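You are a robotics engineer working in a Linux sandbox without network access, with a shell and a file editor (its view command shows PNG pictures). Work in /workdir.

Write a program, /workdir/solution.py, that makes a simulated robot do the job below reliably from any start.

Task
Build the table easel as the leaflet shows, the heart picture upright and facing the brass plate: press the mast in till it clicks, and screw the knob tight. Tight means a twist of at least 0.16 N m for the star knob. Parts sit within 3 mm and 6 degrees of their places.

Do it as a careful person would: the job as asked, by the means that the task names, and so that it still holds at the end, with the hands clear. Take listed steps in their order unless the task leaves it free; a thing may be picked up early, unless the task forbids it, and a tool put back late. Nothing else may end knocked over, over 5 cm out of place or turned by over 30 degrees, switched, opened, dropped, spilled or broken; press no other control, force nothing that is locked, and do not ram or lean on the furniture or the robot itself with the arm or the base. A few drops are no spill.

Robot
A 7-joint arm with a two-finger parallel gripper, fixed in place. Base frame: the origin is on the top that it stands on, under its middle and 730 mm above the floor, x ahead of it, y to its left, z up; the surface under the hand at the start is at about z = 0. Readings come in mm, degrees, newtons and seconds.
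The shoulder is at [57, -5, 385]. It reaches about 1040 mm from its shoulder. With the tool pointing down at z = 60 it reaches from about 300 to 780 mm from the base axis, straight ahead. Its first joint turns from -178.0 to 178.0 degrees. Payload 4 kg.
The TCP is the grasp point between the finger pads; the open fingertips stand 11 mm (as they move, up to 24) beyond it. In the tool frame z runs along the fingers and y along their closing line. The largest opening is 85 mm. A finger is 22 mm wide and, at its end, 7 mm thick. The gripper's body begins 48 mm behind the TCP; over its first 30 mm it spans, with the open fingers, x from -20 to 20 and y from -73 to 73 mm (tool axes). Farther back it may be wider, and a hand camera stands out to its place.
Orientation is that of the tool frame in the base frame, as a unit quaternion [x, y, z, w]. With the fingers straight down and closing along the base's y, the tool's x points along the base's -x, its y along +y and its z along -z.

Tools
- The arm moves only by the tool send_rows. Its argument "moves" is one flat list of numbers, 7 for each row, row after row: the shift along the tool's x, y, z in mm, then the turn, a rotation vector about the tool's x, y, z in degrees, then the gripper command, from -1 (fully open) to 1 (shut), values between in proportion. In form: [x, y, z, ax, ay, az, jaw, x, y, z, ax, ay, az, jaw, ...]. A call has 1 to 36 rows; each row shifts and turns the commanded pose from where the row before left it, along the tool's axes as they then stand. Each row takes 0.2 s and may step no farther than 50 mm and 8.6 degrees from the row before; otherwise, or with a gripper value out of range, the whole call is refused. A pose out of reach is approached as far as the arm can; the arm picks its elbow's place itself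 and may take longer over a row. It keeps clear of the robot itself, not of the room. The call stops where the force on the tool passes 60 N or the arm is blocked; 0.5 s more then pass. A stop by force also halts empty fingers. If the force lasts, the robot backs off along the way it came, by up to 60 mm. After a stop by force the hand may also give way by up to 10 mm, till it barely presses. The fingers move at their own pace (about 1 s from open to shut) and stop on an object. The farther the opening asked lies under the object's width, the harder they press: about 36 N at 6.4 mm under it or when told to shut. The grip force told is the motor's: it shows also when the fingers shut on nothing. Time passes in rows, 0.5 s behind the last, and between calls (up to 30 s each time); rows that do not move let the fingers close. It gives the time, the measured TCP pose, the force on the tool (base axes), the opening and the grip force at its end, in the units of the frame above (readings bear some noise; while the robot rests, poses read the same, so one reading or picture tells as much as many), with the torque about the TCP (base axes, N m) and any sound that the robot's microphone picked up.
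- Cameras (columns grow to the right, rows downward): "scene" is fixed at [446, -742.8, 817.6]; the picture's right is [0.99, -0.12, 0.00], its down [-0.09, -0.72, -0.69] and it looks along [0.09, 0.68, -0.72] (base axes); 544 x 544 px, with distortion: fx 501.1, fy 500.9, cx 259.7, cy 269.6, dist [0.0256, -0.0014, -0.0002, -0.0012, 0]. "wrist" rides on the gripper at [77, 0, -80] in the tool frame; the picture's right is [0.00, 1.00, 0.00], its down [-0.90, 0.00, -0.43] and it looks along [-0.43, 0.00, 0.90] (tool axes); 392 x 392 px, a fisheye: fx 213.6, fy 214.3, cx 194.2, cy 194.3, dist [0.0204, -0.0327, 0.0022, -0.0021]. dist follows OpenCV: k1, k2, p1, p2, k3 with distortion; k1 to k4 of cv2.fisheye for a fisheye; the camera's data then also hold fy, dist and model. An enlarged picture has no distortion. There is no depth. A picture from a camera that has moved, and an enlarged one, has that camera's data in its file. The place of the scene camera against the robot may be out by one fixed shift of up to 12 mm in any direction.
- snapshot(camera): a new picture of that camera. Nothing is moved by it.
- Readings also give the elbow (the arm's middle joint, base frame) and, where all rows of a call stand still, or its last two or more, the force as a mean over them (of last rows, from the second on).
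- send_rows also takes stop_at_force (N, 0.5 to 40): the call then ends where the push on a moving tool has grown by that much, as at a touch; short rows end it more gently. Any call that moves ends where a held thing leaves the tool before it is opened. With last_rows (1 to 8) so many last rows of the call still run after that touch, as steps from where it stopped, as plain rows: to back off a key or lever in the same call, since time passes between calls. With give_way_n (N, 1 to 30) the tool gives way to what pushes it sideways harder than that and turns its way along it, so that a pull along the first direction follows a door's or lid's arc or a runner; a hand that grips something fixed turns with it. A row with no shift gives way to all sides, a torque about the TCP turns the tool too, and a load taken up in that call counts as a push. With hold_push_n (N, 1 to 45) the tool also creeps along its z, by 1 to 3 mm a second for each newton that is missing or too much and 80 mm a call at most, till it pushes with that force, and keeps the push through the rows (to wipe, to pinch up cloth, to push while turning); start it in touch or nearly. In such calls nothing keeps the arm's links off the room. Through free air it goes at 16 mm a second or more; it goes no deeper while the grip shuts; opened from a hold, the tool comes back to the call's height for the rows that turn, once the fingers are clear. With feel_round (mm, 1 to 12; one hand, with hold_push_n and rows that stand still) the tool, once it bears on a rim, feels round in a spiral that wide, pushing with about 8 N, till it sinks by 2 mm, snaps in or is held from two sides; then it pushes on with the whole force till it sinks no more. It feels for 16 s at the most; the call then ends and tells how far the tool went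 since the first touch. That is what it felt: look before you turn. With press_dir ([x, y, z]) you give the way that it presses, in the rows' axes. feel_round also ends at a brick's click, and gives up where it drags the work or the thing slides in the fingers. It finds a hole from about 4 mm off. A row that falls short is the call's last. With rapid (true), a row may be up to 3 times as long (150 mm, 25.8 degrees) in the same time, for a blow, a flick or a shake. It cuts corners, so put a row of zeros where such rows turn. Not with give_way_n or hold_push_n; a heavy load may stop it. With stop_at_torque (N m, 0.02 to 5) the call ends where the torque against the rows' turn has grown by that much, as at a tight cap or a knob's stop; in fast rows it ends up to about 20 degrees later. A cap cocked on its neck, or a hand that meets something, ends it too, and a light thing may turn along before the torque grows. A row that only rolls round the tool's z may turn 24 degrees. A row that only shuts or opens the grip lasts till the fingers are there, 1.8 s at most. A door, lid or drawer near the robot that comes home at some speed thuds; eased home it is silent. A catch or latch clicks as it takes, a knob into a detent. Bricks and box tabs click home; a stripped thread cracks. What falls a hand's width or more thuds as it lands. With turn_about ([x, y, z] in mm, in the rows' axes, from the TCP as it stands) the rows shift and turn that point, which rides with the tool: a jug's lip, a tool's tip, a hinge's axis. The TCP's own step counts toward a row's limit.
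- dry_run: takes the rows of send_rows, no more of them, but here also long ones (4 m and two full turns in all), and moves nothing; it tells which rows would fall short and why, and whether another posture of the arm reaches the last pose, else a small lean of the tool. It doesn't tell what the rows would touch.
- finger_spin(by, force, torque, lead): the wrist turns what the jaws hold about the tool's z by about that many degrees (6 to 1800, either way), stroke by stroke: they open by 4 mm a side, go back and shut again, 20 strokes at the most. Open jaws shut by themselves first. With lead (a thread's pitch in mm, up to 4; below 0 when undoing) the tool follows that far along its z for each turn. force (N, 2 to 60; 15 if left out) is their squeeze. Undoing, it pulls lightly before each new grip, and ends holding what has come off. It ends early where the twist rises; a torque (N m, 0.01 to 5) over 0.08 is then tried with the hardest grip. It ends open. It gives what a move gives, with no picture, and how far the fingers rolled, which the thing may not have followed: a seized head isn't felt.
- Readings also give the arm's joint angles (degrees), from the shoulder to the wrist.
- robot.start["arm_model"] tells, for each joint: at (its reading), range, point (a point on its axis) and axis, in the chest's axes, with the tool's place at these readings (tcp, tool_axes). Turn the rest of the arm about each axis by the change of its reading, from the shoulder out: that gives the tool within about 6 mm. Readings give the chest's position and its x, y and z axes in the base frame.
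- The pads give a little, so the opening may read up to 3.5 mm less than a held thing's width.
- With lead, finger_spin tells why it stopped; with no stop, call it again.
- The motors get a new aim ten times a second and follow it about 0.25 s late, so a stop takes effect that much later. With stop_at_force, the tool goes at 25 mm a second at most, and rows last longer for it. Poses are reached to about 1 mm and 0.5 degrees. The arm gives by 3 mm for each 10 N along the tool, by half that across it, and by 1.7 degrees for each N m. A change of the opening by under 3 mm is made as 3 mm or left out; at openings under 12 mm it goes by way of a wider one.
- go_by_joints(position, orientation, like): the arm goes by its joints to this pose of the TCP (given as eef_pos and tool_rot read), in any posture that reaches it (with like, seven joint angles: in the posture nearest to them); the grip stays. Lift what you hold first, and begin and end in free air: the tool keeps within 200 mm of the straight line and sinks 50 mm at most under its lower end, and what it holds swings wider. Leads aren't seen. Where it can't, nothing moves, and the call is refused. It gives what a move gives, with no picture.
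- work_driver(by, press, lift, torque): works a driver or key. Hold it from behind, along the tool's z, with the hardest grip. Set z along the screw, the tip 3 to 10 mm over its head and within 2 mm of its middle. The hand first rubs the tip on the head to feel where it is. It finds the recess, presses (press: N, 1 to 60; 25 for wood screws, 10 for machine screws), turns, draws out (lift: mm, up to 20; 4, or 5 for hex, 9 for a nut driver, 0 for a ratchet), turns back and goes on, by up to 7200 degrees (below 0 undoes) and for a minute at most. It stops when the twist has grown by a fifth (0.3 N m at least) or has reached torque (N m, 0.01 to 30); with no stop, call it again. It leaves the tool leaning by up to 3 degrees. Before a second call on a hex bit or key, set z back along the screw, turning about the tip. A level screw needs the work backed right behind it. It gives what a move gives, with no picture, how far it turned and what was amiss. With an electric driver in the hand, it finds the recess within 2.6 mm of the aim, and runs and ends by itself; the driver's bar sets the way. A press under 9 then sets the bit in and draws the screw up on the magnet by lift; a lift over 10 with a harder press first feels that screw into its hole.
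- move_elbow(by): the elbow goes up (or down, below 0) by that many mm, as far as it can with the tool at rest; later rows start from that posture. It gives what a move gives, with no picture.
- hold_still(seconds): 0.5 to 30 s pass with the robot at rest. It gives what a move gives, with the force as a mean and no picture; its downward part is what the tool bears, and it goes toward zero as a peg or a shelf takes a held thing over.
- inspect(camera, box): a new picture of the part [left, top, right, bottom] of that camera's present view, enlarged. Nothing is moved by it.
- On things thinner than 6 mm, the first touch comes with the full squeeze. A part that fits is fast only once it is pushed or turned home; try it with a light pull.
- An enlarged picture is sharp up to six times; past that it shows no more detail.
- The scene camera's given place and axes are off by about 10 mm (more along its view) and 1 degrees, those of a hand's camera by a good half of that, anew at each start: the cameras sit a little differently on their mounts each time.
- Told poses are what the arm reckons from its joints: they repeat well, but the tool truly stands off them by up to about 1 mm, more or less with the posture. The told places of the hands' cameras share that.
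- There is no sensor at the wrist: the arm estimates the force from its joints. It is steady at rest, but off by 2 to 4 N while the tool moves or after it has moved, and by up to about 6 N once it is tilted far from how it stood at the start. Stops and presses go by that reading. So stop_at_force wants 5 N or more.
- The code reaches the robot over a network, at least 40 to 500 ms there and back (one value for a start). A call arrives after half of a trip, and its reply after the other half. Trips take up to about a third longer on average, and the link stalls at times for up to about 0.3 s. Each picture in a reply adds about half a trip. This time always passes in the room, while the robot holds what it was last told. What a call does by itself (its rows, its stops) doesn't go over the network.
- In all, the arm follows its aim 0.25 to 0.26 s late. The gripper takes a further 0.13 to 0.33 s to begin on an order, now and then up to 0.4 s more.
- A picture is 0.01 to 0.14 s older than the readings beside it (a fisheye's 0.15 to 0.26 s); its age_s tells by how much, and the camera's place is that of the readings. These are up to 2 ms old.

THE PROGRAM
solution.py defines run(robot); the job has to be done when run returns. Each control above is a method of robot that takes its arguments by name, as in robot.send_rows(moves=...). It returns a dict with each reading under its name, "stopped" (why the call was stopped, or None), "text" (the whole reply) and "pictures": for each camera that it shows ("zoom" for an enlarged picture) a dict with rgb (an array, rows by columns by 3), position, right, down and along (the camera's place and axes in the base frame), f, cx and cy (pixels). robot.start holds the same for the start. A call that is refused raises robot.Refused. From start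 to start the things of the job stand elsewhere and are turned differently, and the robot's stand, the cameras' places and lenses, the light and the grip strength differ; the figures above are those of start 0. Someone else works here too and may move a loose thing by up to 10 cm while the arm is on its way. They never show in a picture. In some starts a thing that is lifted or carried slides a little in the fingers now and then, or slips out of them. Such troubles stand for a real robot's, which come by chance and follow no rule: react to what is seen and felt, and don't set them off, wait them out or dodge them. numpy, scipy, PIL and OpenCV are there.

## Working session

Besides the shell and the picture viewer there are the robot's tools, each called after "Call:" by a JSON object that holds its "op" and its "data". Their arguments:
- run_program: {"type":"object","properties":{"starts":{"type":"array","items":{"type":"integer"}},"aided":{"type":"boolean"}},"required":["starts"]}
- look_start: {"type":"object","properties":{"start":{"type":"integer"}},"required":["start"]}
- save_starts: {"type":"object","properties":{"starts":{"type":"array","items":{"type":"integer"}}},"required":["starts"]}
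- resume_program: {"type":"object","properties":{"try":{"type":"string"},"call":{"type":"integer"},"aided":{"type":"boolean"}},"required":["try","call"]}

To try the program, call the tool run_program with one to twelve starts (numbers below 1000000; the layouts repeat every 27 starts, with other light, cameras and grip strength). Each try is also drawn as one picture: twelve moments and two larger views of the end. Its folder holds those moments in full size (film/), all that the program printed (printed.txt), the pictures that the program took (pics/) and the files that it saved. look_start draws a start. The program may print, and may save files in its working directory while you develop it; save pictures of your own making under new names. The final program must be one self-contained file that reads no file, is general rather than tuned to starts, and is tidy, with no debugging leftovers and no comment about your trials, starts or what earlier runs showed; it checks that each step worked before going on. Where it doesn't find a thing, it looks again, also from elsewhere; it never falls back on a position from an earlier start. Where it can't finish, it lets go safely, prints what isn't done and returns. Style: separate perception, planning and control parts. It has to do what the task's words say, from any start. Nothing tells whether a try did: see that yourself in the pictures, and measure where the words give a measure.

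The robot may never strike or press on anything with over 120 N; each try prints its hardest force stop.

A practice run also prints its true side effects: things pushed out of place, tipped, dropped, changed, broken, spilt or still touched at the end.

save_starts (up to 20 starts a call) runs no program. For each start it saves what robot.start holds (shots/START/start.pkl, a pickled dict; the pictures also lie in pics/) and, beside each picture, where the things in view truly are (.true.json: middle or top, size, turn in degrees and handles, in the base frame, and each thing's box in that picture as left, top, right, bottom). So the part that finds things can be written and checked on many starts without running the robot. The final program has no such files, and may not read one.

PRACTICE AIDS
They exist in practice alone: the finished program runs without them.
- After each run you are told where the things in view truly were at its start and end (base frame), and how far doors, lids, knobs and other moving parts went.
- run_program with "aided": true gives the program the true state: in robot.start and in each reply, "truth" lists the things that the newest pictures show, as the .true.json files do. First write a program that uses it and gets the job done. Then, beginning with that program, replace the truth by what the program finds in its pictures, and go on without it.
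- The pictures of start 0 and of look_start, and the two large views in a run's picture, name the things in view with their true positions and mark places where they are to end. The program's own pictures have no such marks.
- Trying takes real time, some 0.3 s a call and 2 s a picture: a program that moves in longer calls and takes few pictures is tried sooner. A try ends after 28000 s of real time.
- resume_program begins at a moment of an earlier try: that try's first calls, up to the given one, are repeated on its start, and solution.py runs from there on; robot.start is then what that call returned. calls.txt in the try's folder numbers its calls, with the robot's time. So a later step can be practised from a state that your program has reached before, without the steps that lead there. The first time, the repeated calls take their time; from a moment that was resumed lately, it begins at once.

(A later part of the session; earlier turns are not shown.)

```bash
cd /workdir; cat src/c_vision.py; cat build.py dev_log.py dev_noscrew.py dev_resume.py dev_exp.py lg.sh ed.py
```

```text
# ======================================================================================
# Perception
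# ======================================================================================

def blur(image, sigma):
    return cv2.GaussianBlur(np.float32(image), (0, 0), sigma)


def lookup(image, pixels):
    pixels = np.asarray(pixels, np.float32)
    return cv2.remap(image, pixels[..., 0], pixels[..., 1], cv2.INTER_LINEAR, borderMode=cv2.BORDER_REPLICATE)


class View:
    """An enlarged picture of the wrist camera."""

    def __init__(self, picture, hand, mount):
        self.rgb, self.size, self.hand = picture["rgb"], len(picture["rgb"]), hand
        self.lens = np.array([[picture["f"], 0, picture["cx"]], [0, picture["f"], picture["cy"]], [0, 0, 1]])
        red, green, blue = np.moveaxis(blur(self.rgb, 0.7), 2, 0)
        self.tone = np.dstack([(red + green + blue) / 3, 1.5 * (red - green), 1.5 * (green - blue)])
        self.settle(mount, hand)

    def settle(self, mount, *covers):
        """Sets how the camera sat on the hand, and blanks out the things that cover the view."""
        self.pose, self.fields = self.hand.pose @ mount, {}
        self.open = np.pad(np.ones((self.size - 6, self.size - 6), np.float32), 3)
        for thing in covers:
            for box in thing.shape.boxes:
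                points = apply(inverse(self.pose) @ thing.pose, skin(box, 25))
                points = points[points[:, 2] > 15] @ self.lens.T
                if len(points):
                    cv2.fillConvexPoly(self.open, cv2.convexHull((points[:, :2] / points[:, 2:]).astype(np.int32)), 0)

    def project(self, points):
        """The pixels of points, and how many pixels a millimetre spans there."""
        p = apply(inverse(self.pose), points) @ self.lens.T
        depth = np.maximum(p[..., 2], 1)
        return p[..., :2] / depth[..., None], self.lens[0, 0] / depth

    def shows(self, points, margin=0.0):
        pixels, scale = self.project(points)
        return np.abs(pixels - self.size / 2).max(-1) < self.size / 2 + margin * np.minimum(scale, 5)

    def likeness(self):
        """How much each pixel looks like each material."""
        red, green, blue = np.moveaxis(np.log(blur(self.rgb, 1.2) + 12), 2, 0)
        bright = (red + green + blue) / 3
        colours = np.dstack([red - green, green - blue, bright - np.percentile(bright, 85)])
        likeness = np.zeros((len(MATERIALS), self.size, self.size), np.float16)
        for k, (low, high) in enumerate(np.float32(list(MATERIALS.values())).swapaxes(1, 2)):
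            inside = np.minimum(colours - low, high - colours) / np.float32([0.08, 0.1, 0.4])
            likeness[k] = np.clip(1 + inside, 0, 1).prod(-1)
        likeness[list(MATERIALS).index("yellow"), blur(self.rgb, 2).min(2) > GLARE] = 1
        return likeness

    def field(self, scale):
        """The way that edges run (as a doubled angle) within about so many pixels, and whether a pixel counts."""
        level = int(np.clip(round(2 * np.log2(scale)), 0, 10))
        if level not in self.fields:
            scale = 2 ** (level / 2)
            tone = blur(self.tone, 0.2 + scale / 8)
            dy, dx = np.gradient(tone, axis=(0, 1)) / (tone[..., :1] + 30)
            xx, yy, xy = (dx * dx).sum(2), (dy * dy).sum(2), (dx * dy).sum(2)
            way = np.dstack([yy - xx, -2 * xy]) * (self.open / (xx + yy + FAINT ** 2))[..., None]
            way = (blur(way, scale) - 0.7 * blur(way, 3 * scale)) * (1 + 0.8 * scale)
            way /= np.sqrt(0.5 + (way ** 2).sum(2, keepdims=True))
            self.fields = dict(list(self.fields.items())[-1:])
            self.fields[level] = np.float32(np.dstack([way, self.open]))
        return self.fields[level]

    def rate(self, shape, poses, slack, shown=True):
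        """For a stack of poses: the evidence of edges within the slack, that of colours, and the share in sight."""
        points, directions, spots, materials = shape.marks
        n, local = len(points), inverse(self.pose) @ poses
        eye = unit(inverse(local)[:, :3, 3] - shape.focus)
        facing = shape.sight[(np.degrees(np.arcsin(eye[:, 2])) / 10.01 + 9).astype(int), (azimuth(eye) / 10.01 + 18).astype(int)]
        m = (self.lens @ local[:, :3]).astype(np.float32).swapaxes(0, 1).reshape(-1, 4)
        u, v, depth = (m[:, :3] @ np.float32(np.vstack([points, spots]).T) + m[:, 3:]).reshape(3, len(poses), -1)
        depth = np.maximum(depth, 1)
        u, v = u / depth, v / depth
        du, dv, dz = (m[:, :3] @ np.float32(directions.T)).reshape(3, len(poses), -1)
        du, dv = du - u[:, :n] * dz, dv - v[:, :n] * dz
        length = np.sqrt(du * du + dv * dv) + 1e-3
        field = cv2.remap(self.field(slack * self.lens[0, 0] / depth[:, 0].mean()), u, v, cv2.INTER_LINEAR)
        counted = facing * shown * field[..., 2]
        edge = (counted[:, :n] * (field[:, :n, 0] * (du * du - dv * dv) + field[:, :n, 1] * 2 * du * dv) / length).sum(1)
        whole = (facing[:, :n] * length).sum(1) + 1
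        share = (counted[:, :n] * length).sum(1) / whole
        rows, columns = (np.clip(w[:, n:], 0, self.size - 1).astype(int) for w in (v, u))
        colour = (self.likeness[materials, rows, columns] * counted[:, n:]).sum(1) / (counted[:, n:].sum(1) + 0.5)
        return np.array([edge / whole, colour * share, share])


FAINT, GLARE = 0.03, 215


def hidden(view, things, points):
    return np.any([thing.hides(view.pose[:3, 3], points) for thing in things], 0)


def find_edges(view, pixels, normals, slack):
    """How far along the normals the picture's edges lie from these pixels, and how clear they are."""
    reach = np.ceil(2.5 * slack) + 1
    across = np.arange(-reach, reach + 0.1, 0.5)
    grid = pixels[:, None, None] + across[:, None, None] * normals[:, None, None]
    grid = grid + np.arange(-4, 5)[:, None] * (normals @ [[0, 1], [-1, 0]])[:, None, None]
    profile = lookup(view.tone, grid.reshape(len(pixels), -1, 2)).reshape(len(pixels), len(across), -1, 3).mean(2)
    steep = 2 * np.linalg.norm(np.gradient(profile, axis=1), axis=2) / (profile[..., :1].mean(1) + 30)
    peaks = (steep[:, 1:-1] >= steep[:, :-2]) & (steep[:, 1:-1] > steep[:, 2:])
    k = np.argmax(peaks * np.sqrt(steep[:, 1:-1]) * np.exp(-0.5 * (across[1:-1] / slack) ** 2), 1)
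    rows = np.arange(len(pixels))
    a, b, c = (steep[rows, k + j] for j in range(3))
    offsets = across[k + 1] + 0.25 * np.clip((a - c) / np.minimum(a - 2 * b + c, -1e-9), -1, 1)
    return offsets, np.minimum(b / FAINT, 1) * peaks[rows, k]


def fit(views, things, others, spread, start=None, axes=np.eye(3)):
    """Lays the edges of things that move as one onto those in the views.

    The first thing is believed to be at its pose within the spread (along the axes, and about them at its middle).
    Returns its best pose and how firmly the views hold that (as an inverse covariance).
    """
    believed = pose(axes, things[0].middle)
    members = [(thing.shape, inverse(believed) @ thing.pose) for thing in things]
    now = believed if start is None else start @ inverse(members[0][1])
    edges = np.vstack([apply(at, np.array(shape.edges)) for shape, at in members])
    prior, firmness = np.diag(1 / np.square(spread)), np.zeros((6, 6))
    for slack in (3, 2, 1.5, 1.2, 1):
        slopes, misses, weights = [np.zeros((0, 6))], [[]], [[]]
        for view in views:
            points, directions, owners = along(edges, 8 / view.project(now[:3, 3])[1].clip(0.2, 8))
            pixels, scale = view.project(apply(now, points))
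            tangents = view.project(apply(now, points + directions))[0] - pixels
            keep = (lookup(view.open, pixels[None])[0] > 0.9) & (np.linalg.norm(tangents, axis=1) > 0.2 * scale)
            keep &= ~hidden(view, others + [Thing(shape, now @ at) for shape, at in members], apply(now, points))
            if keep.any():
                points, pixels, normals = points[keep], pixels[keep], unit(tangents[keep]) @ [[0, 1], [-1, 0]]
                moves = [view.project(apply(now, points + 0.01 * axis))[0] - pixels for axis in (X, Y, Z)]
                pull = 100 * np.einsum("kij,ij->ik", moves, normals)
                offsets, clear = find_edges(view, pixels, normals, slack)
                slopes.append(np.c_[pull, np.radians(np.cross(points, pull))])
                misses.append(offsets)
                shared = np.bincount(owners[keep])[owners[keep]] * (0.05 + (0.12 * scale[keep]) ** 2)
                weights.append(clear ** 2 / (slack ** 2 + shared))
        slopes, misses, weights = np.vstack(slopes), np.concatenate(misses), np.concatenate(weights)
        step, drift = np.zeros(6), to_vector(inverse(believed) @ now)
        for _ in range(4):
            weighted = slopes.T * weights / (1 + ((misses - slopes @ step) / (0.6 * slack)) ** 2)
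            firmness = weighted @ slopes
            step = np.linalg.solve(firmness + prior, weighted @ misses - prior @ drift)
        now = now @ from_vector(step)
    return now @ members[0][1], firmness


def score(views, shape, poses, slack, others=()):
    """How well the views show the shape at each of a stack of poses: from about 0 to 1.

    What the others hide is reckoned for the first pose.
    """
    sums, middles = np.zeros((3, len(poses))), apply(poses, shape.middle)
    for view in views:
        shown = ~hidden(view, others, apply(poses[0], np.vstack(shape.marks[::2])))
        near = np.flatnonzero(view.shows(middles, 0.8 * shape.radius))
        near = near[np.argsort(view.project(middles[near])[1])]
        for k in range(0, len(near), 1500):
            sums[:, near[k:k + 1500]] += view.rate(shape, poses[near[k:k + 1500]], slack, shown)
    edge, colour = sums[0] / np.hypot(sums[2], 0.6), sums[1] / (sums[2] + 0.01)
    return edge * np.minimum(0.3 + 0.7 * colour, 2 * colour)


def distinct(shape, poses, scores, apart, count):
    """The indices of the best poses that differ by more than a distance."""
    order = np.argsort(-scores)[:3000]
    corners, chosen = apply(poses[order], shape.corners[[0, 3, 5]]), []
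    while len(order) and len(chosen) < count:
        chosen.append(order[0])
        keep = np.linalg.norm(corners - corners[0], axis=2).max(1) > apart
        order, corners = order[keep], corners[keep]
    return chosen


def climb(views, shape, seeds, spread, slack, others=(), axes=np.eye(3), doubt=lambda poses: 0):
    """Improves poses by random steps that shrink from the spread on."""
    random = np.random.default_rng(0)
    finest = 1.2 / max(view.project(apply(seeds[0], shape.middle))[1].clip(0.2, 8) for view in views)
    size = 1.0
    while True:
        steps = random.normal(size=(max(40, 500 // len(seeds)), 6)) * spread * size
        steps[0] = 0
        pivots = pose(axes, apply(seeds, shape.middle))[:, None]
        tries = pivots @ from_vector(steps) @ inverse(pivots) @ seeds[:, None]
        every = tries.reshape(-1, 4, 4)
        scores = (score(views, shape, every, max(slack * size, finest), others) - doubt(every)).reshape(len(seeds), -1)
        seeds, scores = tries[np.arange(len(seeds)), scores.argmax(1)], scores.max(1)
        seeds = seeds[distinct(shape, seeds, scores, slack, max(4, int(0.7 * len(seeds))))]
        size *= 0.75
        if slack * size < 0.6 * finest:
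            return seeds


def resting(shape, rest):
    """The pose of a shape that lies in this way with its middle over the origin."""
    return shift(*-apply(rest, shape.middle)[:2], -apply(rest, shape.points)[:, 2].min()) @ rest


def lay_out(views, shape, rest, sites, step):
    """Poses of a shape at rest on the sites, at all turns; sites that show none of its colours are left out."""
    rest = resting(shape, rest)
    middles, likely = sites + apply(rest, shape.middle), np.zeros(len(sites), bool)
    for view in views:
        pixels, scale = view.project(middles)
        near = view.shows(middles, shape.radius / 2)
        if near.any():
            tint = view.likeness[np.unique(shape.marks[3])].max(0) * view.open
            tint = blur(tint, min(30, shape.radius * np.median(scale[near]) / 5))
            likely[near] |= tint[tuple(pixels[near].astype(int).clip(0, view.size - 1).T[::-1])] > 0.15
    span = 360 / shape.turns if angle(rest[:3, 2], Z) < 1 else 360
    across = np.linalg.norm(np.ptp(apply(rest, shape.corners), axis=0)[:2])
    count = int(np.ceil(np.radians(span) * across / 2.4 / step))
    turns = np.float32(turn(Z, np.arange(count) * span / count) @ rest)
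    return (np.float32(pose(position=sites[likely]))[:, None] @ turns).reshape(-1, 4, 4)


def search(views, shape, rests, ground, centre, radius, hints=(), others=(), tilt=5, doubt=lambda poses: 0):
    """The best score and pose of a shape within the radius: flat on the ground or, if clearly so, off it by some tilt."""
    step = 3 + 0.12 * np.prod(shape.high - shape.low) ** (1 / 3)
    ticks = np.arange(-radius, radius + 1, step)
    sites = np.stack(np.meshgrid(centre[0] + ticks, centre[1] + ticks, 0.0), -1).reshape(-1, 3)
    sites = sites[np.linalg.norm((sites - centre)[:, :2], axis=1) <= radius]
    sites[:, 2] = ground(sites)
    flat, merits = np.zeros((0, 4, 4)), np.zeros(0)
    for rest in rests:
        laid = lay_out(views, shape, rest, sites, step)
        for some in np.array_split(laid, len(laid) // 100000 + 1) if len(laid) else ():
            flat, merits = np.r_[flat, some], np.r_[merits, score(views, shape, some, 0.6 * step) - doubt(some)]
            best = np.argsort(-merits)[:3000]
            flat, merits = flat[best], merits[best]
    if not len(flat):
        return 0.0, None
    flat = flat[distinct(shape, flat, merits, 2 * step, 40)]
    found, swing = [], np.degrees(step / shape.radius) / 2
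    for seeds, sag, lean in [(flat, 0, 0)] + [(np.array([*hints, *flat]), 2, tilt)] * (tilt > 0):
        spread = np.array([step / 2, step / 2, sag, lean, lean, swing])
        for at in climb(views, shape, seeds, spread, 0.6 * step, doubt=doubt):
            at = fit(views, [Thing(shape, at)], list(others), (5, 5, 0.6 + sag, 0.15 + lean, 0.15 + lean, 3))[0]
            found.append(((score(views, shape, at[None], 0.5, others) - doubt(at[None]))[0] - 0.04 * (lean > 0), at))
    return max(found, key=lambda f: f[0])


def turned_from(shape, last):
    """A doubt against poses that are turned over from the last one known."""
    return lambda poses: 0.12 * (shape.turns == 1) * (gap(last, poses)[1] > 70)


def find_held(view, cargo, others=()):
    """The best score and pose of a part between the pads; it may have slid along them or swung about their axis."""
    shape, hand, axes = cargo.shape, view.hand, view.hand.pose[:3, :3]
    fingers = [Thing(Shape("pads", hand.shape.boxes[[0, 1, 4, 5]]), hand.pose), *others]
    pads, spin = hand.pose @ shift(z=hand.shape.high[2] - 8), 10 * (shape is KNOB)
    slides = [(x, 0, z, 0, swing, 0) for x in range(-12, 13, 3) for z in range(-9, 16, 3) for swing in range(-45, 46, 3)]
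    seeds = pads @ from_vector([np.zeros(6), *slides]) @ inverse(pads) @ cargo.pose
    if shape in (LEDGE, PICTURE, HOLDER):
        level = unit(np.cross(axes[:, 1], Z))
        seeds = np.r_[seeds, pose(position=np.arange(-1.6, 1.6, 0.03)[:, None] * shape.radius * level) @ cargo.pose]

    def doubt(poses):
        spine = shape.corners * ((0, 0, 1) if spin else 1)
        moved = np.linalg.norm(apply(poses, spine) - apply(cargo.pose, spine), axis=2).mean(1)
        return 0.025 * np.sqrt(moved.clip(0, 16)) + 0.0008 * spin * angle(poses[:, :3, 2], cargo.pose[:3, 2]).clip(0, 12)

    seeds = seeds[distinct(shape, seeds, score([view], shape, seeds, 2, fingers) - doubt(seeds), 4, 12)]
    seeds = climb([view], shape, np.array([cargo.pose, *seeds]), np.array((1.5, 0, 1.5, 0, 1.5, spin)), 2, fingers, axes)
    seeds = [*seeds, *(shift(z=-sag) @ cargo.pose for sag in (0, 1.5, 3, 4.5, 6))]
    spread = (1.5, 0.4, 1.5, 0.06, 0.6 if spin else 1.5, 0.06 + spin)
    found = np.array([fit([view], [Thing(shape, at)], fingers, spread, axes=axes)[0] for at in seeds])
    merits = score([view], shape, found, 0.3, fingers) - doubt(found)
    return merits.max(), found[merits.argmax()]


def true_mount(told, sightings, foot):
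    """How the camera truly sits on the hand, from views of the foot; also the foot's pose and the worst misfit."""
    def misfits(x):
        mount, where = told @ from_vector(x[:6]), foot.pose @ from_vector(x[6:])
        out = [x[:6] / (6, 6, 8, 0.7, 0.7, 0.7), where[2, 3:], np.degrees(where[:2, 2]) / 0.1]
        for view, seen, firmness in sightings:
            seen = Thing(FOOT, view.hand.pose @ mount @ inverse(view.pose) @ seen)
            off = np.r_[apply(where, FOOT.middle) - seen.middle, to_vector(where @ inverse(seen.pose))[3:]]
            doubt = np.linalg.inv(firmness + 1e-3 * np.eye(6)) + np.diag(np.square([0.4, 0.4, 0.4, 0.1, 0.1, 0.1]))
            out.append(np.linalg.solve(np.linalg.cholesky(doubt), off))
        return np.concatenate(out)

    best = least_squares(misfits, np.zeros(12))
    return told @ from_vector(best.x[:6]), foot.pose @ from_vector(best.x[6:]), np.abs(best.fun).max()
import glob,sys
s=''.join(open(f).read() for f in sorted(glob.glob('/workdir/src/[a-y]_*.py')))
for f in sys.argv[1:]: s+='\n\n'+open(f).read()
open('/workdir/solution.py','w').write(s); compile(s,'s','exec'); print(len(s.splitlines()),'lines')
# ---- development wrapper ----
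import pickle,time,os,traceback,builtins
np.set_printoptions(precision=1,suppress=True,linewidth=200)
_L=open('log.txt','w'); _S={'truth':{},'views':[],'t':0}
SCREW=globals().get('SCREW',True)
NM={'foot':'easel foot','mast':'easel mast','ledge':'easel ledge','picture':'heart picture','top holder':'top holder','star knob':'star knob'}
def L(*a): builtins.print(f"{_S['t']:5.0f}",*a,file=_L,flush=True)
def print(*a):
    L('PRINT',*a)
    if 'is in place' not in str(a[0]): builtins.print(f"{_S['t']:.0f}s",*a)
def err(shape,at):
    t=_S['truth'].get(NM.get(shape.name))
    if t is None or at is None: return ''
    return f"err {apply(at,shape.middle)-t['centre']} yaw {(azimuth(at[:3,0])-t['yaw']+180/shape.turns)%(360/shape.turns)-180/shape.turns:.1f} tilt {angle(at[:3,2],Z):.1f}/{t['tilt']}"
_search=search
def search(views,shape,*a,**k):
    t0=time.process_time(); m,at=_search(views,shape,*a,**k)
    if len(a)>6 and a[6]==0: return m,at
    if shape is LEAFLET: L('leaflet',[t['centre']+[t['yaw']] for n,t in _S['truth'].items() if 'leaf' in n],azimuth(at[:3,0]))
    L(f"  search {shape.name} n={len(views)} v{len(_S['views'])-1} {m:.2f}",None if at is None else apply(at,shape.middle),err(shape,at),f"{time.process_time()-t0:.0f}s"); _S['views'][-1][2].append((shape.name,at)); return m,at
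_me=true_mount
def true_mount(*a):
    r=_me(*a); L('  mount',to_vector(inverse(a[0])@r[0]),'misfit',round(r[2],1),err(FOOT,r[1])); return r
def wrap(cls,name,after):
    f=getattr(cls,name)
    def g(s,*a,**k):
        pre=(s.body.held.pose if getattr(getattr(s,'body',None),'held',None) else None); r=f(s,*a,**k); after(s,a,r,pre); return r
    setattr(cls,name,g)
def _w(s,a,r,pre): _S['views'].append(({'rgb':r.rgb.astype('u1'),'f':r.lens[0,0],'cx':r.lens[0,2],'cy':r.lens[1,2]},(s.mount,s.body.tool,s.body.opening,[(t.shape.name,t.pose) for t in s.scene.things()],[(t.shape.name,t.pose) for t in s.body.cargo],([h.name for h in s.scene.seated],dict(_S['truth']))),[])); _S['v']=r
wrap(Eyes,'window',_w)
def _h(s,a,r,pre):
    c=s.body.cargo[0]; P=pose(position=apply(pre,c.shape.middle)); _S['views'][-1][2].append((c.shape.name,c.pose))
    L(f"  in hand v{len(_S['views'])-1}",to_vector(inverse(P)@s.body.held.pose@inverse(pre)@P),f"{score([_S['v']],c.shape,c.pose[None],.3)[0]:.2f}",err(c.shape,c.pose))
wrap(Eyes,'look_in_hand',_h)
def _e(s,a,r,pre):
    F=s.scene.parts[FOOT].pose; _S['views'][-1][2][:]=[(h.name,s.scene.parts[h].pose) for h in [FOOT]+s.scene.seated]
    L(f"  easel v{len(_S['views'])-1} {score([_S['v']],s.scene.easel().shape,F[None],.5,s.body.cargo)[0]:.2f}",err(FOOT,F),*[f"{h.name} {to_vector(inverse(F@STEPS[h].seat)@s.scene.parts[h].pose)}" for h in s.scene.seated])
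wrap(Eyes,'look_at_easel',_e)
def _s(s,a,r,pre):
    p=s.scene.parts[a[0]].pose; _S['views'][-1][2].append((a[0].name,p))
    L(f"  sits v{len(_S['views'])-1}",r,to_vector(inverse(s.scene.parts[FOOT].pose@a[1])@p),f"{score([_S['v']],a[0],p[None],.3,s.scene.things(a[0]))[0]:.2f}",err(a[0],p))
wrap(Eyes,'sits',_s)
wrap(Handling,'grasp',lambda s,a,r,p:L('GRASP none') if r is None else L('GRASP',s.shape.name,apply(r[0],Z*(fingertip(r[1])-8)),f"lean {angle((a[0]@r[0])[:3,2],-Z):.0f} w{r[1]} +{r[2]}"))
wrap(Handling,'destination',lambda s,a,r,p:L('DEST',r[0][:3,3],r[1]))
_line=Body.line
def line(s,goal,speed=200,**k):
    d=gap(s.tool,goal)[0]
    try: return _line(s,goal,speed,**k)
    finally:
      if 0<k.get('stop_at_force',0)<12 or s.reading['stopped'] or s.reading.get('heard') or gap(s.tool,goal)[0]>1.8 or np.abs(s.force).max()>5 or speed==10: L(f"    line {d:.0f}",float(k.get('stop_at_force',0)) or '','off',(s.tool-goal)[:3,3],f"{gap(s.tool,goal)[1]:.1f} F",s.force,'STOP' if 'as much as' in (s.reading['stopped'] or '') else s.reading['stopped'] or '',s.reading.get('heard') or '')
Body.line=line
_follow=Body.follow
def follow(s,path,**k):
    r=_follow(s,path,**k)
    if len(path)==36 and gap(path[0],path[-1])[0]<9: L("    helix off",(s.tool-path[-1])[:3,3],'F',s.force,s.reading['stopped'] or '',s.reading.get('heard') or '')
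    return r
Body.follow=follow
_build=Builder.build
def build(s):
    try: _build(s)
    except Setback: raise
    except Exception: L(traceback.format_exc()); builtins.print(traceback.format_exc()[-500:]); raise
Builder.build=build
if not SCREW:
    Builder.TIGHT_HEIGHT=201.3; _call=Body.call
    def _c(s,control,**a):
        if control!='finger_spin': return _call(s,control,**a)
        return {'stopped':'torque asked'}
    Body.call=_c
_run=run
def run(robot):
    class R:
        Refused=robot.Refused; start=robot.start
        def __getattr__(s,k):
            def f(**a):
                try: r=getattr(robot,k)(**a)
                except robot.Refused as e: L('    REFUSED',k,e); raise
                _S['t']=r.get('clock',_S['t'])
                for t in r.get('truth',[]): _S['truth'][t['name']]=t
                if k=='go_by_joints': L('    swing',np.array(r['eef_pos']).round(),np.array(r['joint angles']).round(),'dq',np.abs(np.array(r['joint angles'])-a['like']).max().round(),r['stopped'] or '',r.get('heard') or '')
                elif k=='finger_spin': L('    spin',r['eef_pos'],r['stopped'],'|',' '.join(l for l in r['text'].splitlines() if 'roll' in l)[:250])
                elif k=='send_rows' and not any(a['moves'][:6]) and (a['moves'][6]==1 or r.get('heard')): L('    grip',r['gripper_width'],r['grasp_force'],r['contact_force'],r.get('heard') or '')
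                return r
            return f
    try: _run(R())
    except Exception: L(traceback.format_exc()); builtins.print(traceback.format_exc()[-500:])
    pickle.dump(_S['views'],open('views.pkl','wb'))
SCREW=False
# ---- resume harness: restores the program's knowledge from an earlier run; EXP(builder) is then called ----
import pickle
def resumed(robot,run,k):
    first=pickle.load(open(f'/workdir/shots/{int(run.split("start")[1])}/start.pkl','rb'))
    now=dict(robot.start)
    class P:
        Refused=robot.Refused; start=first
        def __getattr__(s,n): return getattr(robot,n)
    b=Builder(P()); b.body.reading=now; b.body.aim=b.body.tool; b.body.asked=b.body.opening
    p,(me,tool,w,things,cargo,seated),fits=pickle.load(open(f'/workdir/runs/{run}/views.pkl','rb'))[k]
    S={s.name:s for s in (FOOT,MAST,LEDGE,PICTURE,HOLDER,KNOB,LEAFLET,MAT,WALL,PEDESTAL.shape,*RACKS.values())}
    sc=b.scene; sc.fixed=[]
    for n,a in things:
        if S[n] in STEPS or S[n] is FOOT: sc.parts[S[n]]=Thing(S[n],a)
        else: sc.fixed.append(Thing(S[n],a))
    sc.seated=[S[n] for n in seated[0]]; sc.table=sc.parts[FOOT].pose[2,3]; b.eyes.mount=me
    return b
def tr(b,name='heart picture',cam='scene'):
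    r=b.body.robot.snapshot(camera=cam); t=[t for t in r['truth'] if t['name']==name]
    return (t[0]['centre'],t[0]['yaw'],t[0]['tilt']) if t else None
def run(robot):
    b=resumed(robot,*FROM); EXP(b)
FROM=('019_start13',32)
def EXP(b):
    body,sc=b.body,b.scene
    print(tr(b), sc.table, [(t.shape.name,t.middle.round()) for t in sc.things()])
    P=sc.parts[PICTURE]; c=P.middle.copy(); c[:2]=(605,-107)
    def at(xy,z,yaw,w): return pose(position=(*xy,z+fingertip(w)))@turn(Z,yaw)@turn(Y,180)
    # drag from above
    yaw=azimuth(body.tool[:3,0])+180
    body.travel(at(c[:2],70,yaw,40)[None]); body.grip(40)
    body.line(at(c[:2],8,yaw,40),stop_at_force=6); print('touch',body.tool[:3,3],fingertip(40),body.force,tr(b))
    g=shift(45,20)@body.aim
    body.line(g,30,hold_push_n=8); print('drag',body.tool[:3,3],body.force,body.reading['stopped'],tr(b))
    g=body.tool@turn(Z,25); body.aim=body.tool
    body.line(g,30,hold_push_n=8); print('turn',body.tool[:3,3],body.force,body.reading['stopped'],tr(b))
    body.aim=body.tool; body.line(shift(z=60)@body.tool)
    cc,yw,_=tr(b); cc=np.array(cc)
    # corner pinch
    d=min((heading(yw+45+90*k) for k in range(4)),key=lambda d:d[0])
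    spot=cc+d*(82.7-14)
    yaw=min((azimuth(d),azimuth(d)+180),key=lambda a:gap(at(spot[:2],70,a,50),body.tool)[1])
    body.travel(at(spot[:2],70,yaw,50)[None]); body.grip(75)
    body.line(at(spot[:2],3,yaw,50),stop_at_force=8); print('down',body.tool[:3,3],tr(b))
    body.grip(0); print('pinch',body.opening,body.reading['grasp_force'],body.force,tr(b))
    body.line(shift(z=40)@body.aim,40); print('lift',body.opening,body.force,tr(b))
    body.robot.snapshot(camera='wrist')
#!/bin/bash
# lg.sh RUN_START [from-pattern]
sed -n "/${2:-.}/,\$p" /workdir/runs/$1/log.txt | sed 's/  */ /g; s/\[ /[/g; s/ \]/]/g' | cut -c1-${W:-150}
def sub(f,a,b,n=1):
    p=f'/workdir/{f}'; s=open(p).read(); assert s.count(a)>=1,(f,a); assert n==0 or s.count(a)==n,(f,a,s.count(a)); open(p,'w').write(s.replace(a,b))
def subdef(f,start,end,b):
    p=f'/workdir/{f}'; s=open(p).read(); assert s.count(start)==1,(f,start,s.count(start)); i=s.index(start); j=s.index(end,i+len(start)) if end else len(s); open(p,'w').write(s[:i]+b+s[j:])
```

```bash
cd /workdir; export OMP_NUM_THREADS=1 OPENBLAS_NUM_THREADS=1; python3 build.py dev_log.py
```

```text
1867 lines
```

Call:
{"op": "run_program", "data": {"starts": [44,49,50,29,30,31,32,35], "aided": true}}

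```text
start 44: the program ran to its end; ended at 619 s after 198 calls; force stops 0; side effects: none; picture: runs/021_start44/film.png
truly, at the start (base frame, mm): easel foot middle [448.0, 115.0, 26.0], turned 118.0 degrees; easel ledge middle [363.0, -64.0, 18.0], turned 156.0 degrees; heart picture middle [752.0, 250.0, 68.0], turned 70.0 degrees; top holder middle [692.0, 253.0, 18.0], turned 137.0 degrees; easel mast middle [348.0, -169.0, 95.0], turned 50.0 degrees; star knob middle [184.0, -161.0, 20.0], turned -133.0 degrees; easel leaflet middle [266.0, 366.0, 133.0], turned 58.0 degrees
truly, at the end (base frame, mm): easel foot middle [448.0, 115.0, 26.0], turned 118.0 degrees; easel ledge middle [440.0, 110.0, 61.0], turned 118.0 degrees; heart picture middle [450.0, 115.0, 123.0], turned 118.0 degrees; top holder middle [439.0, 110.0, 184.0], turned 118.0 degrees; easel mast middle [430.0, 105.0, 116.0], turned 118.0 degrees; star knob middle [430.0, 105.0, 204.0], turned -120.0 degrees; easel leaflet middle [266.0, 366.0, 133.0], turned 58.0 degrees; mast board middle [271.0, -144.0, 17.0], turned 50.0 degrees; picture board middle [684.0, 296.0, 15.0], turned 70.0 degrees

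start 49: the program ran to its end; ended at 704 s after 236 calls; force stops 0; side effects: none; picture: runs/021_start49/film.png
truly, at the start (base frame, mm): easel foot middle [505.0, -79.0, 26.0], turned 174.0 degrees; easel ledge middle [864.0, -291.0, 16.0], turned 54.0 degrees; heart picture middle [350.0, 179.0, 68.0], turned 105.0 degrees; top holder middle [286.0, 131.0, 18.0], turned 3.0 degrees; easel mast middle [725.0, -200.0, 95.0], turned 137.0 degrees; star knob middle [610.0, -208.0, 20.0], turned -166.0 degrees; picture board middle [268.0, 177.0, 15.0], turned 105.0 degrees
truly, at the end (base frame, mm): easel foot middle [505.0, -79.0, 26.0], turned 174.0 degrees; easel ledge middle [504.0, -88.0, 61.0], turned 175.0 degrees; heart picture middle [505.0, -77.0, 123.0], turned 175.0 degrees; top holder middle [504.0, -89.0, 184.0], turned 174.0 degrees; easel mast middle [503.0, -99.0, 116.0], turned 174.0 degrees; star knob middle [503.0, -99.0, 204.0], turned 178.0 degrees; easel leaflet middle [369.0, -313.0, 133.0], turned 135.0 degrees; mast board middle [695.0, -275.0, 17.0], turned 137.0 degrees
170s The ledge: the fingers didn't shut on it.

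start 50: the program ran to its end; ended at 601 s after 201 calls; force stops 0; side effects: none; picture: runs/021_start50/film.png
truly, at the start (base frame, mm): easel foot middle [456.0, 22.0, 26.0], turned 130.0 degrees; easel ledge middle [314.0, -67.0, 18.0], turned -107.0 degrees; heart picture middle [714.0, 80.0, 68.0], turned 39.0 degrees; top holder middle [607.0, 144.0, 18.0], turned -70.0 degrees; easel mast middle [372.0, -250.0, 95.0], turned 39.0 degrees; star knob middle [205.0, -246.0, 20.0], turned -164.0 degrees; picture board middle [679.0, 154.0, 15.0], turned 39.0 degrees; easel leaflet middle [285.0, 224.0, 133.0], turned 38.0 degrees
truly, at the end (base frame, mm): easel foot middle [456.0, 22.0, 26.0], turned 130.0 degrees; easel ledge middle [449.0, 16.0, 61.0], turned 130.0 degrees; heart picture middle [458.0, 23.0, 123.0], turned 130.0 degrees; top holder middle [449.0, 16.0, 184.0], turned 130.0 degrees; easel mast middle [441.0, 9.0, 116.0], turned -50.0 degrees; star knob middle [441.0, 9.0, 204.0], turned -167.0 degrees; easel leaflet middle [285.0, 224.0, 133.0], turned 38.0 degrees; mast board middle [302.0, -210.0, 17.0], turned 39.0 degrees; picture board middle [679.0, 154.0, 15.0], turned 39.0 degrees
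298s The top holder: it slipped out of the fingers.

start 29: the program ran to its end; ended at 585 s after 198 calls; force stops 0; side effects: none; picture: runs/021_start29/film.png
truly, at the start (base frame, mm): easel foot middle [515.0, -12.0, 26.0], turned -83.0 degrees; easel ledge middle [339.0, -138.0, 18.0], turned -54.0 degrees; heart picture middle [748.0, 192.0, 68.0], turned 71.0 degrees; top holder middle [542.0, 235.0, 16.0], turned 21.0 degrees; easel mast middle [328.0, -253.0, 95.0], turned 33.0 degrees; star knob middle [235.0, -224.0, 20.0], turned -70.0 degrees; mast board middle [262.0, -207.0, 17.0], turned 33.0 degrees
truly, at the end (base frame, mm): easel foot middle [515.0, -12.0, 26.0], turned -83.0 degrees; easel ledge middle [525.0, -10.0, 61.0], turned -83.0 degrees; heart picture middle [513.0, -12.0, 123.0], turned -83.0 degrees; top holder middle [524.0, -10.0, 184.0], turned -83.0 degrees; easel mast middle [535.0, -9.0, 116.0], turned 97.0 degrees; star knob middle [535.0, -9.0, 204.0], turned -80.0 degrees; picture board middle [678.0, 237.0, 15.0], turned 71.0 degrees

start 30: the program ran to its end; ended at 603 s after 182 calls; force stops 0; side effects: none; picture: runs/021_start30/film.png
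truly, at the start (base frame, mm): easel foot middle [457.0, 407.0, 26.0], turned 3.0 degrees; easel ledge middle [680.0, 267.0, 18.0], turned 14.0 degrees; heart picture middle [204.0, 399.0, 68.0], turned -178.0 degrees; top holder middle [179.0, 324.0, 18.0], turned 134.0 degrees; easel mast middle [723.0, 420.0, 95.0], turned -171.0 degrees; star knob middle [683.0, 358.0, 20.0], turned -3.0 degrees; picture board middle [187.0, 318.0, 15.0], turned -178.0 degrees
truly, at the end (base frame, mm): easel foot middle [456.0, 409.0, 26.0], turned 5.0 degrees; easel ledge middle [454.0, 418.0, 61.0], turned 5.0 degrees; heart picture middle [455.0, 407.0, 123.0], turned 5.0 degrees; top holder middle [455.0, 419.0, 184.0], turned 5.0 degrees; easel mast middle [454.0, 429.0, 116.0], turned -175.0 degrees; star knob middle [454.0, 429.0, 204.0], turned -52.0 degrees; picture board middle [187.0, 318.0, 15.0], turned -178.0 degrees; easel leaflet middle [503.0, 51.0, 133.0], turned -175.0 degrees; mast board middle [764.0, 351.0, 17.0], turned -171.0 degrees

start 31: the program ran to its end; ended at 628 s after 204 calls; force stops 0; side effects: none; picture: runs/021_start31/film.png
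truly, at the start (base frame, mm): easel foot middle [499.0, -12.0, 26.0], turned -161.0 degrees; easel ledge middle [190.0, -245.0, 18.0], turned -109.0 degrees; heart picture middle [717.0, 112.0, 68.0], turned 35.0 degrees; top holder middle [711.0, 201.0, 18.0], turned 9.0 degrees; easel mast middle [329.0, -227.0, 95.0], turned 61.0 degrees; star knob middle [193.0, -96.0, 20.0], turned 15.0 degrees; mast board middle [249.0, -216.0, 17.0], turned 61.0 degrees
truly, at the end (base frame, mm): easel foot middle [499.0, -12.0, 26.0], turned -161.0 degrees; easel ledge middle [502.0, -21.0, 61.0], turned -162.0 degrees; heart picture middle [499.0, -10.0, 123.0], turned -162.0 degrees; top holder middle [502.0, -21.0, 184.0], turned -162.0 degrees; easel mast middle [505.0, -31.0, 116.0], turned 18.0 degrees; star knob middle [505.0, -31.0, 204.0], turned 20.0 degrees; picture board middle [688.0, 189.0, 15.0], turned 35.0 degrees; easel leaflet middle [324.0, 287.0, 133.0], turned 28.0 degrees; mast board middle [249.0, -216.0, 17.0], turned 61.0 degrees

start 32: the program ran to its end; ended at 649 s after 191 calls; force stops 0; side effects: none; picture: runs/021_start32/film.png
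truly, at the start (base frame, mm): easel foot middle [586.0, 78.0, 26.0], turned 162.0 degrees; easel ledge middle [373.0, -251.0, 17.0], turned -36.0 degrees; heart picture middle [863.0, 217.0, 68.0], turned 35.0 degrees; top holder middle [687.0, 299.0, 18.0], turned 11.0 degrees; easel mast middle [492.0, -140.0, 95.0], turned 53.0 degrees; star knob middle [544.0, -142.0, 20.0], turned -168.0 degrees; easel leaflet middle [392.0, 254.0, 133.0], turned 39.0 degrees; mast board middle [414.0, -119.0, 17.0], turned 53.0 degrees
truly, at the end (base frame, mm): easel foot middle [586.0, 78.0, 26.0], turned 162.0 degrees; easel ledge middle [584.0, 69.0, 61.0], turned 163.0 degrees; heart picture middle [588.0, 79.0, 123.0], turned 163.0 degrees; top holder middle [583.0, 69.0, 184.0], turned 162.0 degrees; easel mast middle [580.0, 59.0, 116.0], turned -18.0 degrees; star knob middle [580.0, 59.0, 204.0], turned -136.0 degrees; easel leaflet middle [392.0, 254.0, 133.0], turned 39.0 degrees; mast board middle [414.0, -118.0, 17.0], turned 53.0 degrees

start 35: the program ran to its end; ended at 307 s after 128 calls; force stops 0; side effects: none; picture: runs/021_start35/film.png
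truly, at the start (base frame, mm): easel foot middle [627.0, 44.0, 26.0], turned 165.0 degrees; easel ledge middle [416.0, -54.0, 18.0], turned 166.0 degrees; heart picture middle [836.0, 202.0, 68.0], turned 37.0 degrees; top holder middle [748.0, 235.0, 18.0], turned 173.0 degrees; easel mast middle [484.0, -153.0, 95.0], turned 54.0 degrees; star knob middle [438.0, -202.0, 20.0], turned 27.0 degrees; mast board middle [406.0, -134.0, 17.0], turned 54.0 degrees
truly, at the end (base frame, mm): easel foot middle [627.0, 44.0, 26.0], turned 165.0 degrees; easel ledge middle [625.0, 34.0, 61.0], turned 165.0 degrees; heart picture middle [713.0, 150.0, 15.0], turned -16.0 degrees; top holder middle [746.0, 234.0, 18.0], turned 172.0 degrees; easel mast middle [622.0, 24.0, 116.0], turned -15.0 degrees; star knob middle [438.0, -202.0, 20.0], turned 27.0 degrees; picture board middle [803.0, 277.0, 15.0], turned 37.0 degrees; easel leaflet middle [414.0, 349.0, 133.0], turned 53.0 degrees; mast board middle [406.0, -134.0, 17.0], turned 54.0 degrees
245s The picture: it slipped out of the fingers.
246s The picture: the arm fell short of its aim.
279s The picture: there is no way to take it.
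282s The picture: there is no way to take it.
286s The picture: there is no way to take it.
290s The picture: there is no way to take it.
294s The picture: there is no way to take it.
297s The picture: there is no way to take it.
301s The picture: there is no way to take it.
305s The picture: there is no way to take it.
305s Giving up: the picture could not be fitted. Not done: picture, top holder, star knob.
```

```bash
cd /workdir; W=170 ./lg.sh 021_start35 "ledge is in place" | head -40; for s in 44 49 50 29 30 31 32; do echo == $s; W=150 ./lg.sh 021_start$s "holder is in place" | grep -E "line|spin|sits" | head -14; done
```

```text
 215 PRINT The ledge is in place.
 215 GRASP picture [-39. 0. 83.5] lean 15 w16 +32
 227 swing [788. 161. 188.] [11. 62. 3. 45. -11. 60. -148.] dq 3.0 
 230 search picture n=1 v26 0.56 [837.6 200.2 66.1] err [1.6 -1.8 -1.9] yaw 0.1 tilt 0.3/0 1s
 230 GRASP picture [-46. 0. 83.5] lean 8 w16 +32
 239 grip 16.0 43.2 [0.2, 0.0, 0.0] 
 243 in hand v27 [0. -0.2 -0.2 -0. 0.1 0.] 0.41 err [1.3 -1.6 -1.6] yaw -0.1 tilt 0.1/0
 243 DEST [628.2 44.3 62.] True
 245 line 50 off [-0.3 -0.3 0.5] 0.2 F [-1.2 1.1 -2.4] stopped in row 2: the held thing left the tool; the commanded pose is now the measured one 
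 245 PRINT The picture: it slipped out of the fingers.
 246 swing [799. 170. 196.] [12. 75. 6. 14. -10. 84. -154.] dq 31.0 the held thing left the tool; the commanded pose is now the measured one 
 246 PRINT The picture: the arm fell short of its aim.
 256 swing [443. -35. 504.] [-7. 2. -2. 87. -0. 80. 0.] dq 2.0 
 257 search picture n=4 v31 0.52 [718.3 147.9 6.5] err [5.3 -2.1 -8.5] yaw 0.2 tilt 90.0/86 17s
 257 GRASP none
 277 swing [699. 146. 176.] [12. 60. -1. 52. 1. 69. 7.] dq 1.0 
 279 search picture n=1 v32 0.45 [714.9 148.9 13.1] err [1.9 -1.1 -1.9] yaw -0.1 tilt 86.6/86 1s
 279 GRASP none
 279 PRINT The picture: there is no way to take it.
 279 GRASP none
 282 search picture n=1 v33 0.48 [714.7 148.9 13.2] err [1.7 -1.1 -1.8] yaw -0.1 tilt 86.6/86 1s
 282 GRASP none
 282 PRINT The picture: there is no way to take it.
 282 GRASP none
 286 search picture n=1 v34 0.50 [715.2 148.9 13.2] err [2.2 -1.1 -1.8] yaw -0.1 tilt 86.6/86 1s
 286 GRASP none
 286 PRINT The picture: there is no way to take it.
 286 GRASP none
 290 search picture n=1 v35 0.47 [714.8 148.4 13.] err [1.8 -1.6 -2.] yaw -0.0 tilt 86.6/86 1s
 290 GRASP none
 290 PRINT The picture: there is no way to take it.
 290 GRASP none
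 294 search picture n=1 v36 0.50 [715.3 148.7 13.4] err [2.3 -1.3 -1.6] yaw -0.1 tilt 86.6/86 1s
 294 GRASP none
 294 PRINT The picture: there is no way to take it.
 294 GRASP none
 297 search picture n=1 v37 0.49 [715.2 148.9 13.3] err [2.2 -1.1 -1.7] yaw -0.1 tilt 86.5/86 1s
 297 GRASP none
 297 PRINT The picture: there is no way to take it.
 297 GRASP none
== 44
 395 line 13 6.0 off [0.3 -0.3 8.2] 0.2 F [-1.1 -0.2 -0.1] STOP 
 399 line 3 off [-0.6 0.3 -3.3] 0.2 F [0.4 -1.3 -9.] 
 400 line 1 off [-0.4 0.3 -0.4] 0.2 F [-1.7 -2.2 -2.1] 
 404 sits v58 True [0.1 0.1 -0.1 0.7 0.5 68.3] 0.58 err [-0.1 -0.6 -0.3] yaw -1.5 tilt 0.8/0
 483 spin [430.6, 105.1, 227.8] None | fingers rolled: 830.0
 545 spin [430.5, 104.8, 226.0] None | fingers rolled: 720.0
 611 spin [430.0, 105.4, 224.9] the twist at the wrist rose to the torque asked for | fingers rolled: 553.0
 616 sits v60 True [0.2 -0.1 0.6 -0.7 -0.9 1.8] 0.43 err [0.6 -0.5 1.] yaw -0.2 tilt 1.2/0
== 49
 504 line 13 6.0 off [0.2 -0.4 7.5] 0.3 F [-0.6 -1.1 1.] STOP 
 508 line 3 off [0.2 -0.1 -3.2] 0.2 F [4.4 -1.5 -5.6] 
 509 line 0 off [0.2 -0.1 -0.2] 0.3 F [2.5 -1.4 0.3] 
 513 sits v58 True [-0. 0.6 0.4 1.3 0. 10.2] 0.37 err [-0.7 -0.3 -1.6] yaw 0.2 tilt 1.4/0
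 588 spin [502.7, -99.3, 226.8] None | fingers rolled: 900.0
 654 spin [502.6, -99.2, 224.1] None | fingers rolled: 850.0
 696 spin [502.6, -99.1, 223.3] the twist at the wrist rose to the torque asked for | fingers rolled: 322.0
 700 sits v61 True [0.5 -0.3 -0.3 0.6 -1.4 4.3] 0.45 err [-0.7 -0.5 0.2] yaw 0.4 tilt 1.5/0
== 50
 390 line 13 6.0 off [-0.2 0.4 7.6] 0.2 F [-1. -0.1 3.8] STOP 
 393 line 3 off [-0.1 0.1 -3.1] 0.2 F [-2.2 2.7 -6.2] 
 394 line 0 off [-0. 0.1 -0.1] 0.2 F [-4. 2.6 -2.3] 
 399 sits v53 True [0.5 0.5 -0.8 0.7 0.7 10.5] 0.61 err [-0.9 -0.1 -1.6] yaw -0.6 tilt 1.0/0
 477 spin [440.9, 9.4, 227.0] None | fingers rolled: 900.0
 542 spin [439.9, 9.0, 225.4] None | fingers rolled: 830.0
 595 spin [440.4, 8.9, 224.7] the twist at the wrist rose to the torque asked for | fingers rolled: 373.0
 598 sits v55 True [-0.2 -0.2 0.3 -0.8 0.6 62.3] 0.39 err [0.2 -0.5 0.8] yaw -0.7 tilt 0.9/0
== 29
 376 line 13 6.0 off [-0.2 -0.2 7.3] 0.3 F [1.8 -2. 1.4] STOP 
 379 line 3 off [0.6 0.2 -3.2] 0.1 F [1.6 -5. -5.4] 
 380 line 1 off [0.7 0.2 -0.2] 0.1 F [-0.2 -5. 0.2] 
 384 sits v58 False [1.2 -0.8 0.5 -4.3 -3. 11.1] 0.60 err [-0.4 -0.4 -0.3] yaw 0.9 tilt 5.4/0
 460 spin [534.4, -9.7, 227.7] None | fingers rolled: 900.0
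 522 spin [534.6, -10.2, 226.3] None | fingers rolled: 760.0
 578 spin [534.2, -9.9, 226.2] the twist at the wrist rose to the torque asked for | fingers rolled: 425.0
 582 sits v60 True [0.8 -0.2 0.2 -0.6 0.5 2.9] 0.46 err [-0.2 -0.5 0.3] yaw -0.3 tilt 0.7/0
== 30
 388 line 12 6.0 off [1.4 -0.5 6.5] 0.3 F [1.3 0.7 -0.8] STOP 
 391 line 3 off [-1.1 1.5 -2.7] 0.2 F [3.2 3.1 -4.5] 
 393 line 2 off [-0.8 2.3 0.1] 0.3 F [1.8 3.2 -0.7] 
 397 sits v48 True [1.2 0.3 -0.1 -0.6 -0.4 10.3] 0.46 err [-0.2 1. -0.6] yaw -1.1 tilt 0.8/0
 476 spin [453.7, 429.5, 228.0] None | fingers rolled: 900.0
 541 spin [453.9, 429.0, 226.1] None | fingers rolled: 800.0
 596 spin [453.7, 429.0, 225.2] the twist at the wrist rose to the torque asked for | fingers rolled: 399.0
 600 sits v50 True [1.1 0.4 0.4 -0.1 1.3 4.] 0.48 err [0.4 0.7 1.1] yaw 0.7 tilt 1.2/0
== 31
 405 line 13 6.0 off [0.2 -0. 7.5] 0.4 F [-1.8 0.3 1.1] STOP 
 409 line 3 off [-0.6 0. -2.9] 0.7 F [-3.1 0.3 -6.5] 
 410 line 1 off [-0.8 -0.2 0.] 0.8 F [-2.2 0.9 -0.9] 
 414 sits v60 True [0.1 -0.4 0.3 0.3 0.3 67.5] 0.61 err [-0.5 -0. -1.7] yaw -1.6 tilt 0.5/0
 493 spin [505.7, -31.6, 226.7] None | fingers rolled: 830.0
 554 spin [505.7, -31.8, 224.4] None | fingers rolled: 720.0
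 620 spin [505.2, -31.2, 222.6] the twist at the wrist rose to the torque asked for | fingers rolled: 553.0
 625 sits v62 True [0.4 -0.3 -0.6 -1. 0.1 1.1] 0.44 err [-0.2 -0.9 -1.2] yaw -0.9 tilt 1.3/0
== 32
 445 line 13 6.0 off [-0. 1. 7.6] 0.2 F [-1. -1.7 1.3] STOP 
 449 line 3 off [-0.8 -0.2 -3.1] 0.2 F [-3.5 0.4 -5.5] 
 450 line 1 off [-0.7 -0.1 -0.1] 0.2 F [-4.4 0.2 -2.] 
 456 sits v52 False [0.2 1.5 -3. 5. -5.6 66.2] 0.50 err [0.4 -1.8 -0.] yaw -2.7 tilt 6.9/0
 534 spin [579.7, 59.2, 228.6] None | fingers rolled: 900.0
 599 spin [580.1, 58.4, 226.6] None | fingers rolled: 870.0
 641 spin [580.2, 58.0, 225.4] the twist at the wrist rose to the torque asked for | fingers rolled: 322.0
 645 sits v54 True [0.5 -0.2 0. -0.5 0.8 60.6] 0.55 err [0.5 -1.1 3.3] yaw -0.3 tilt 1.0/0
```

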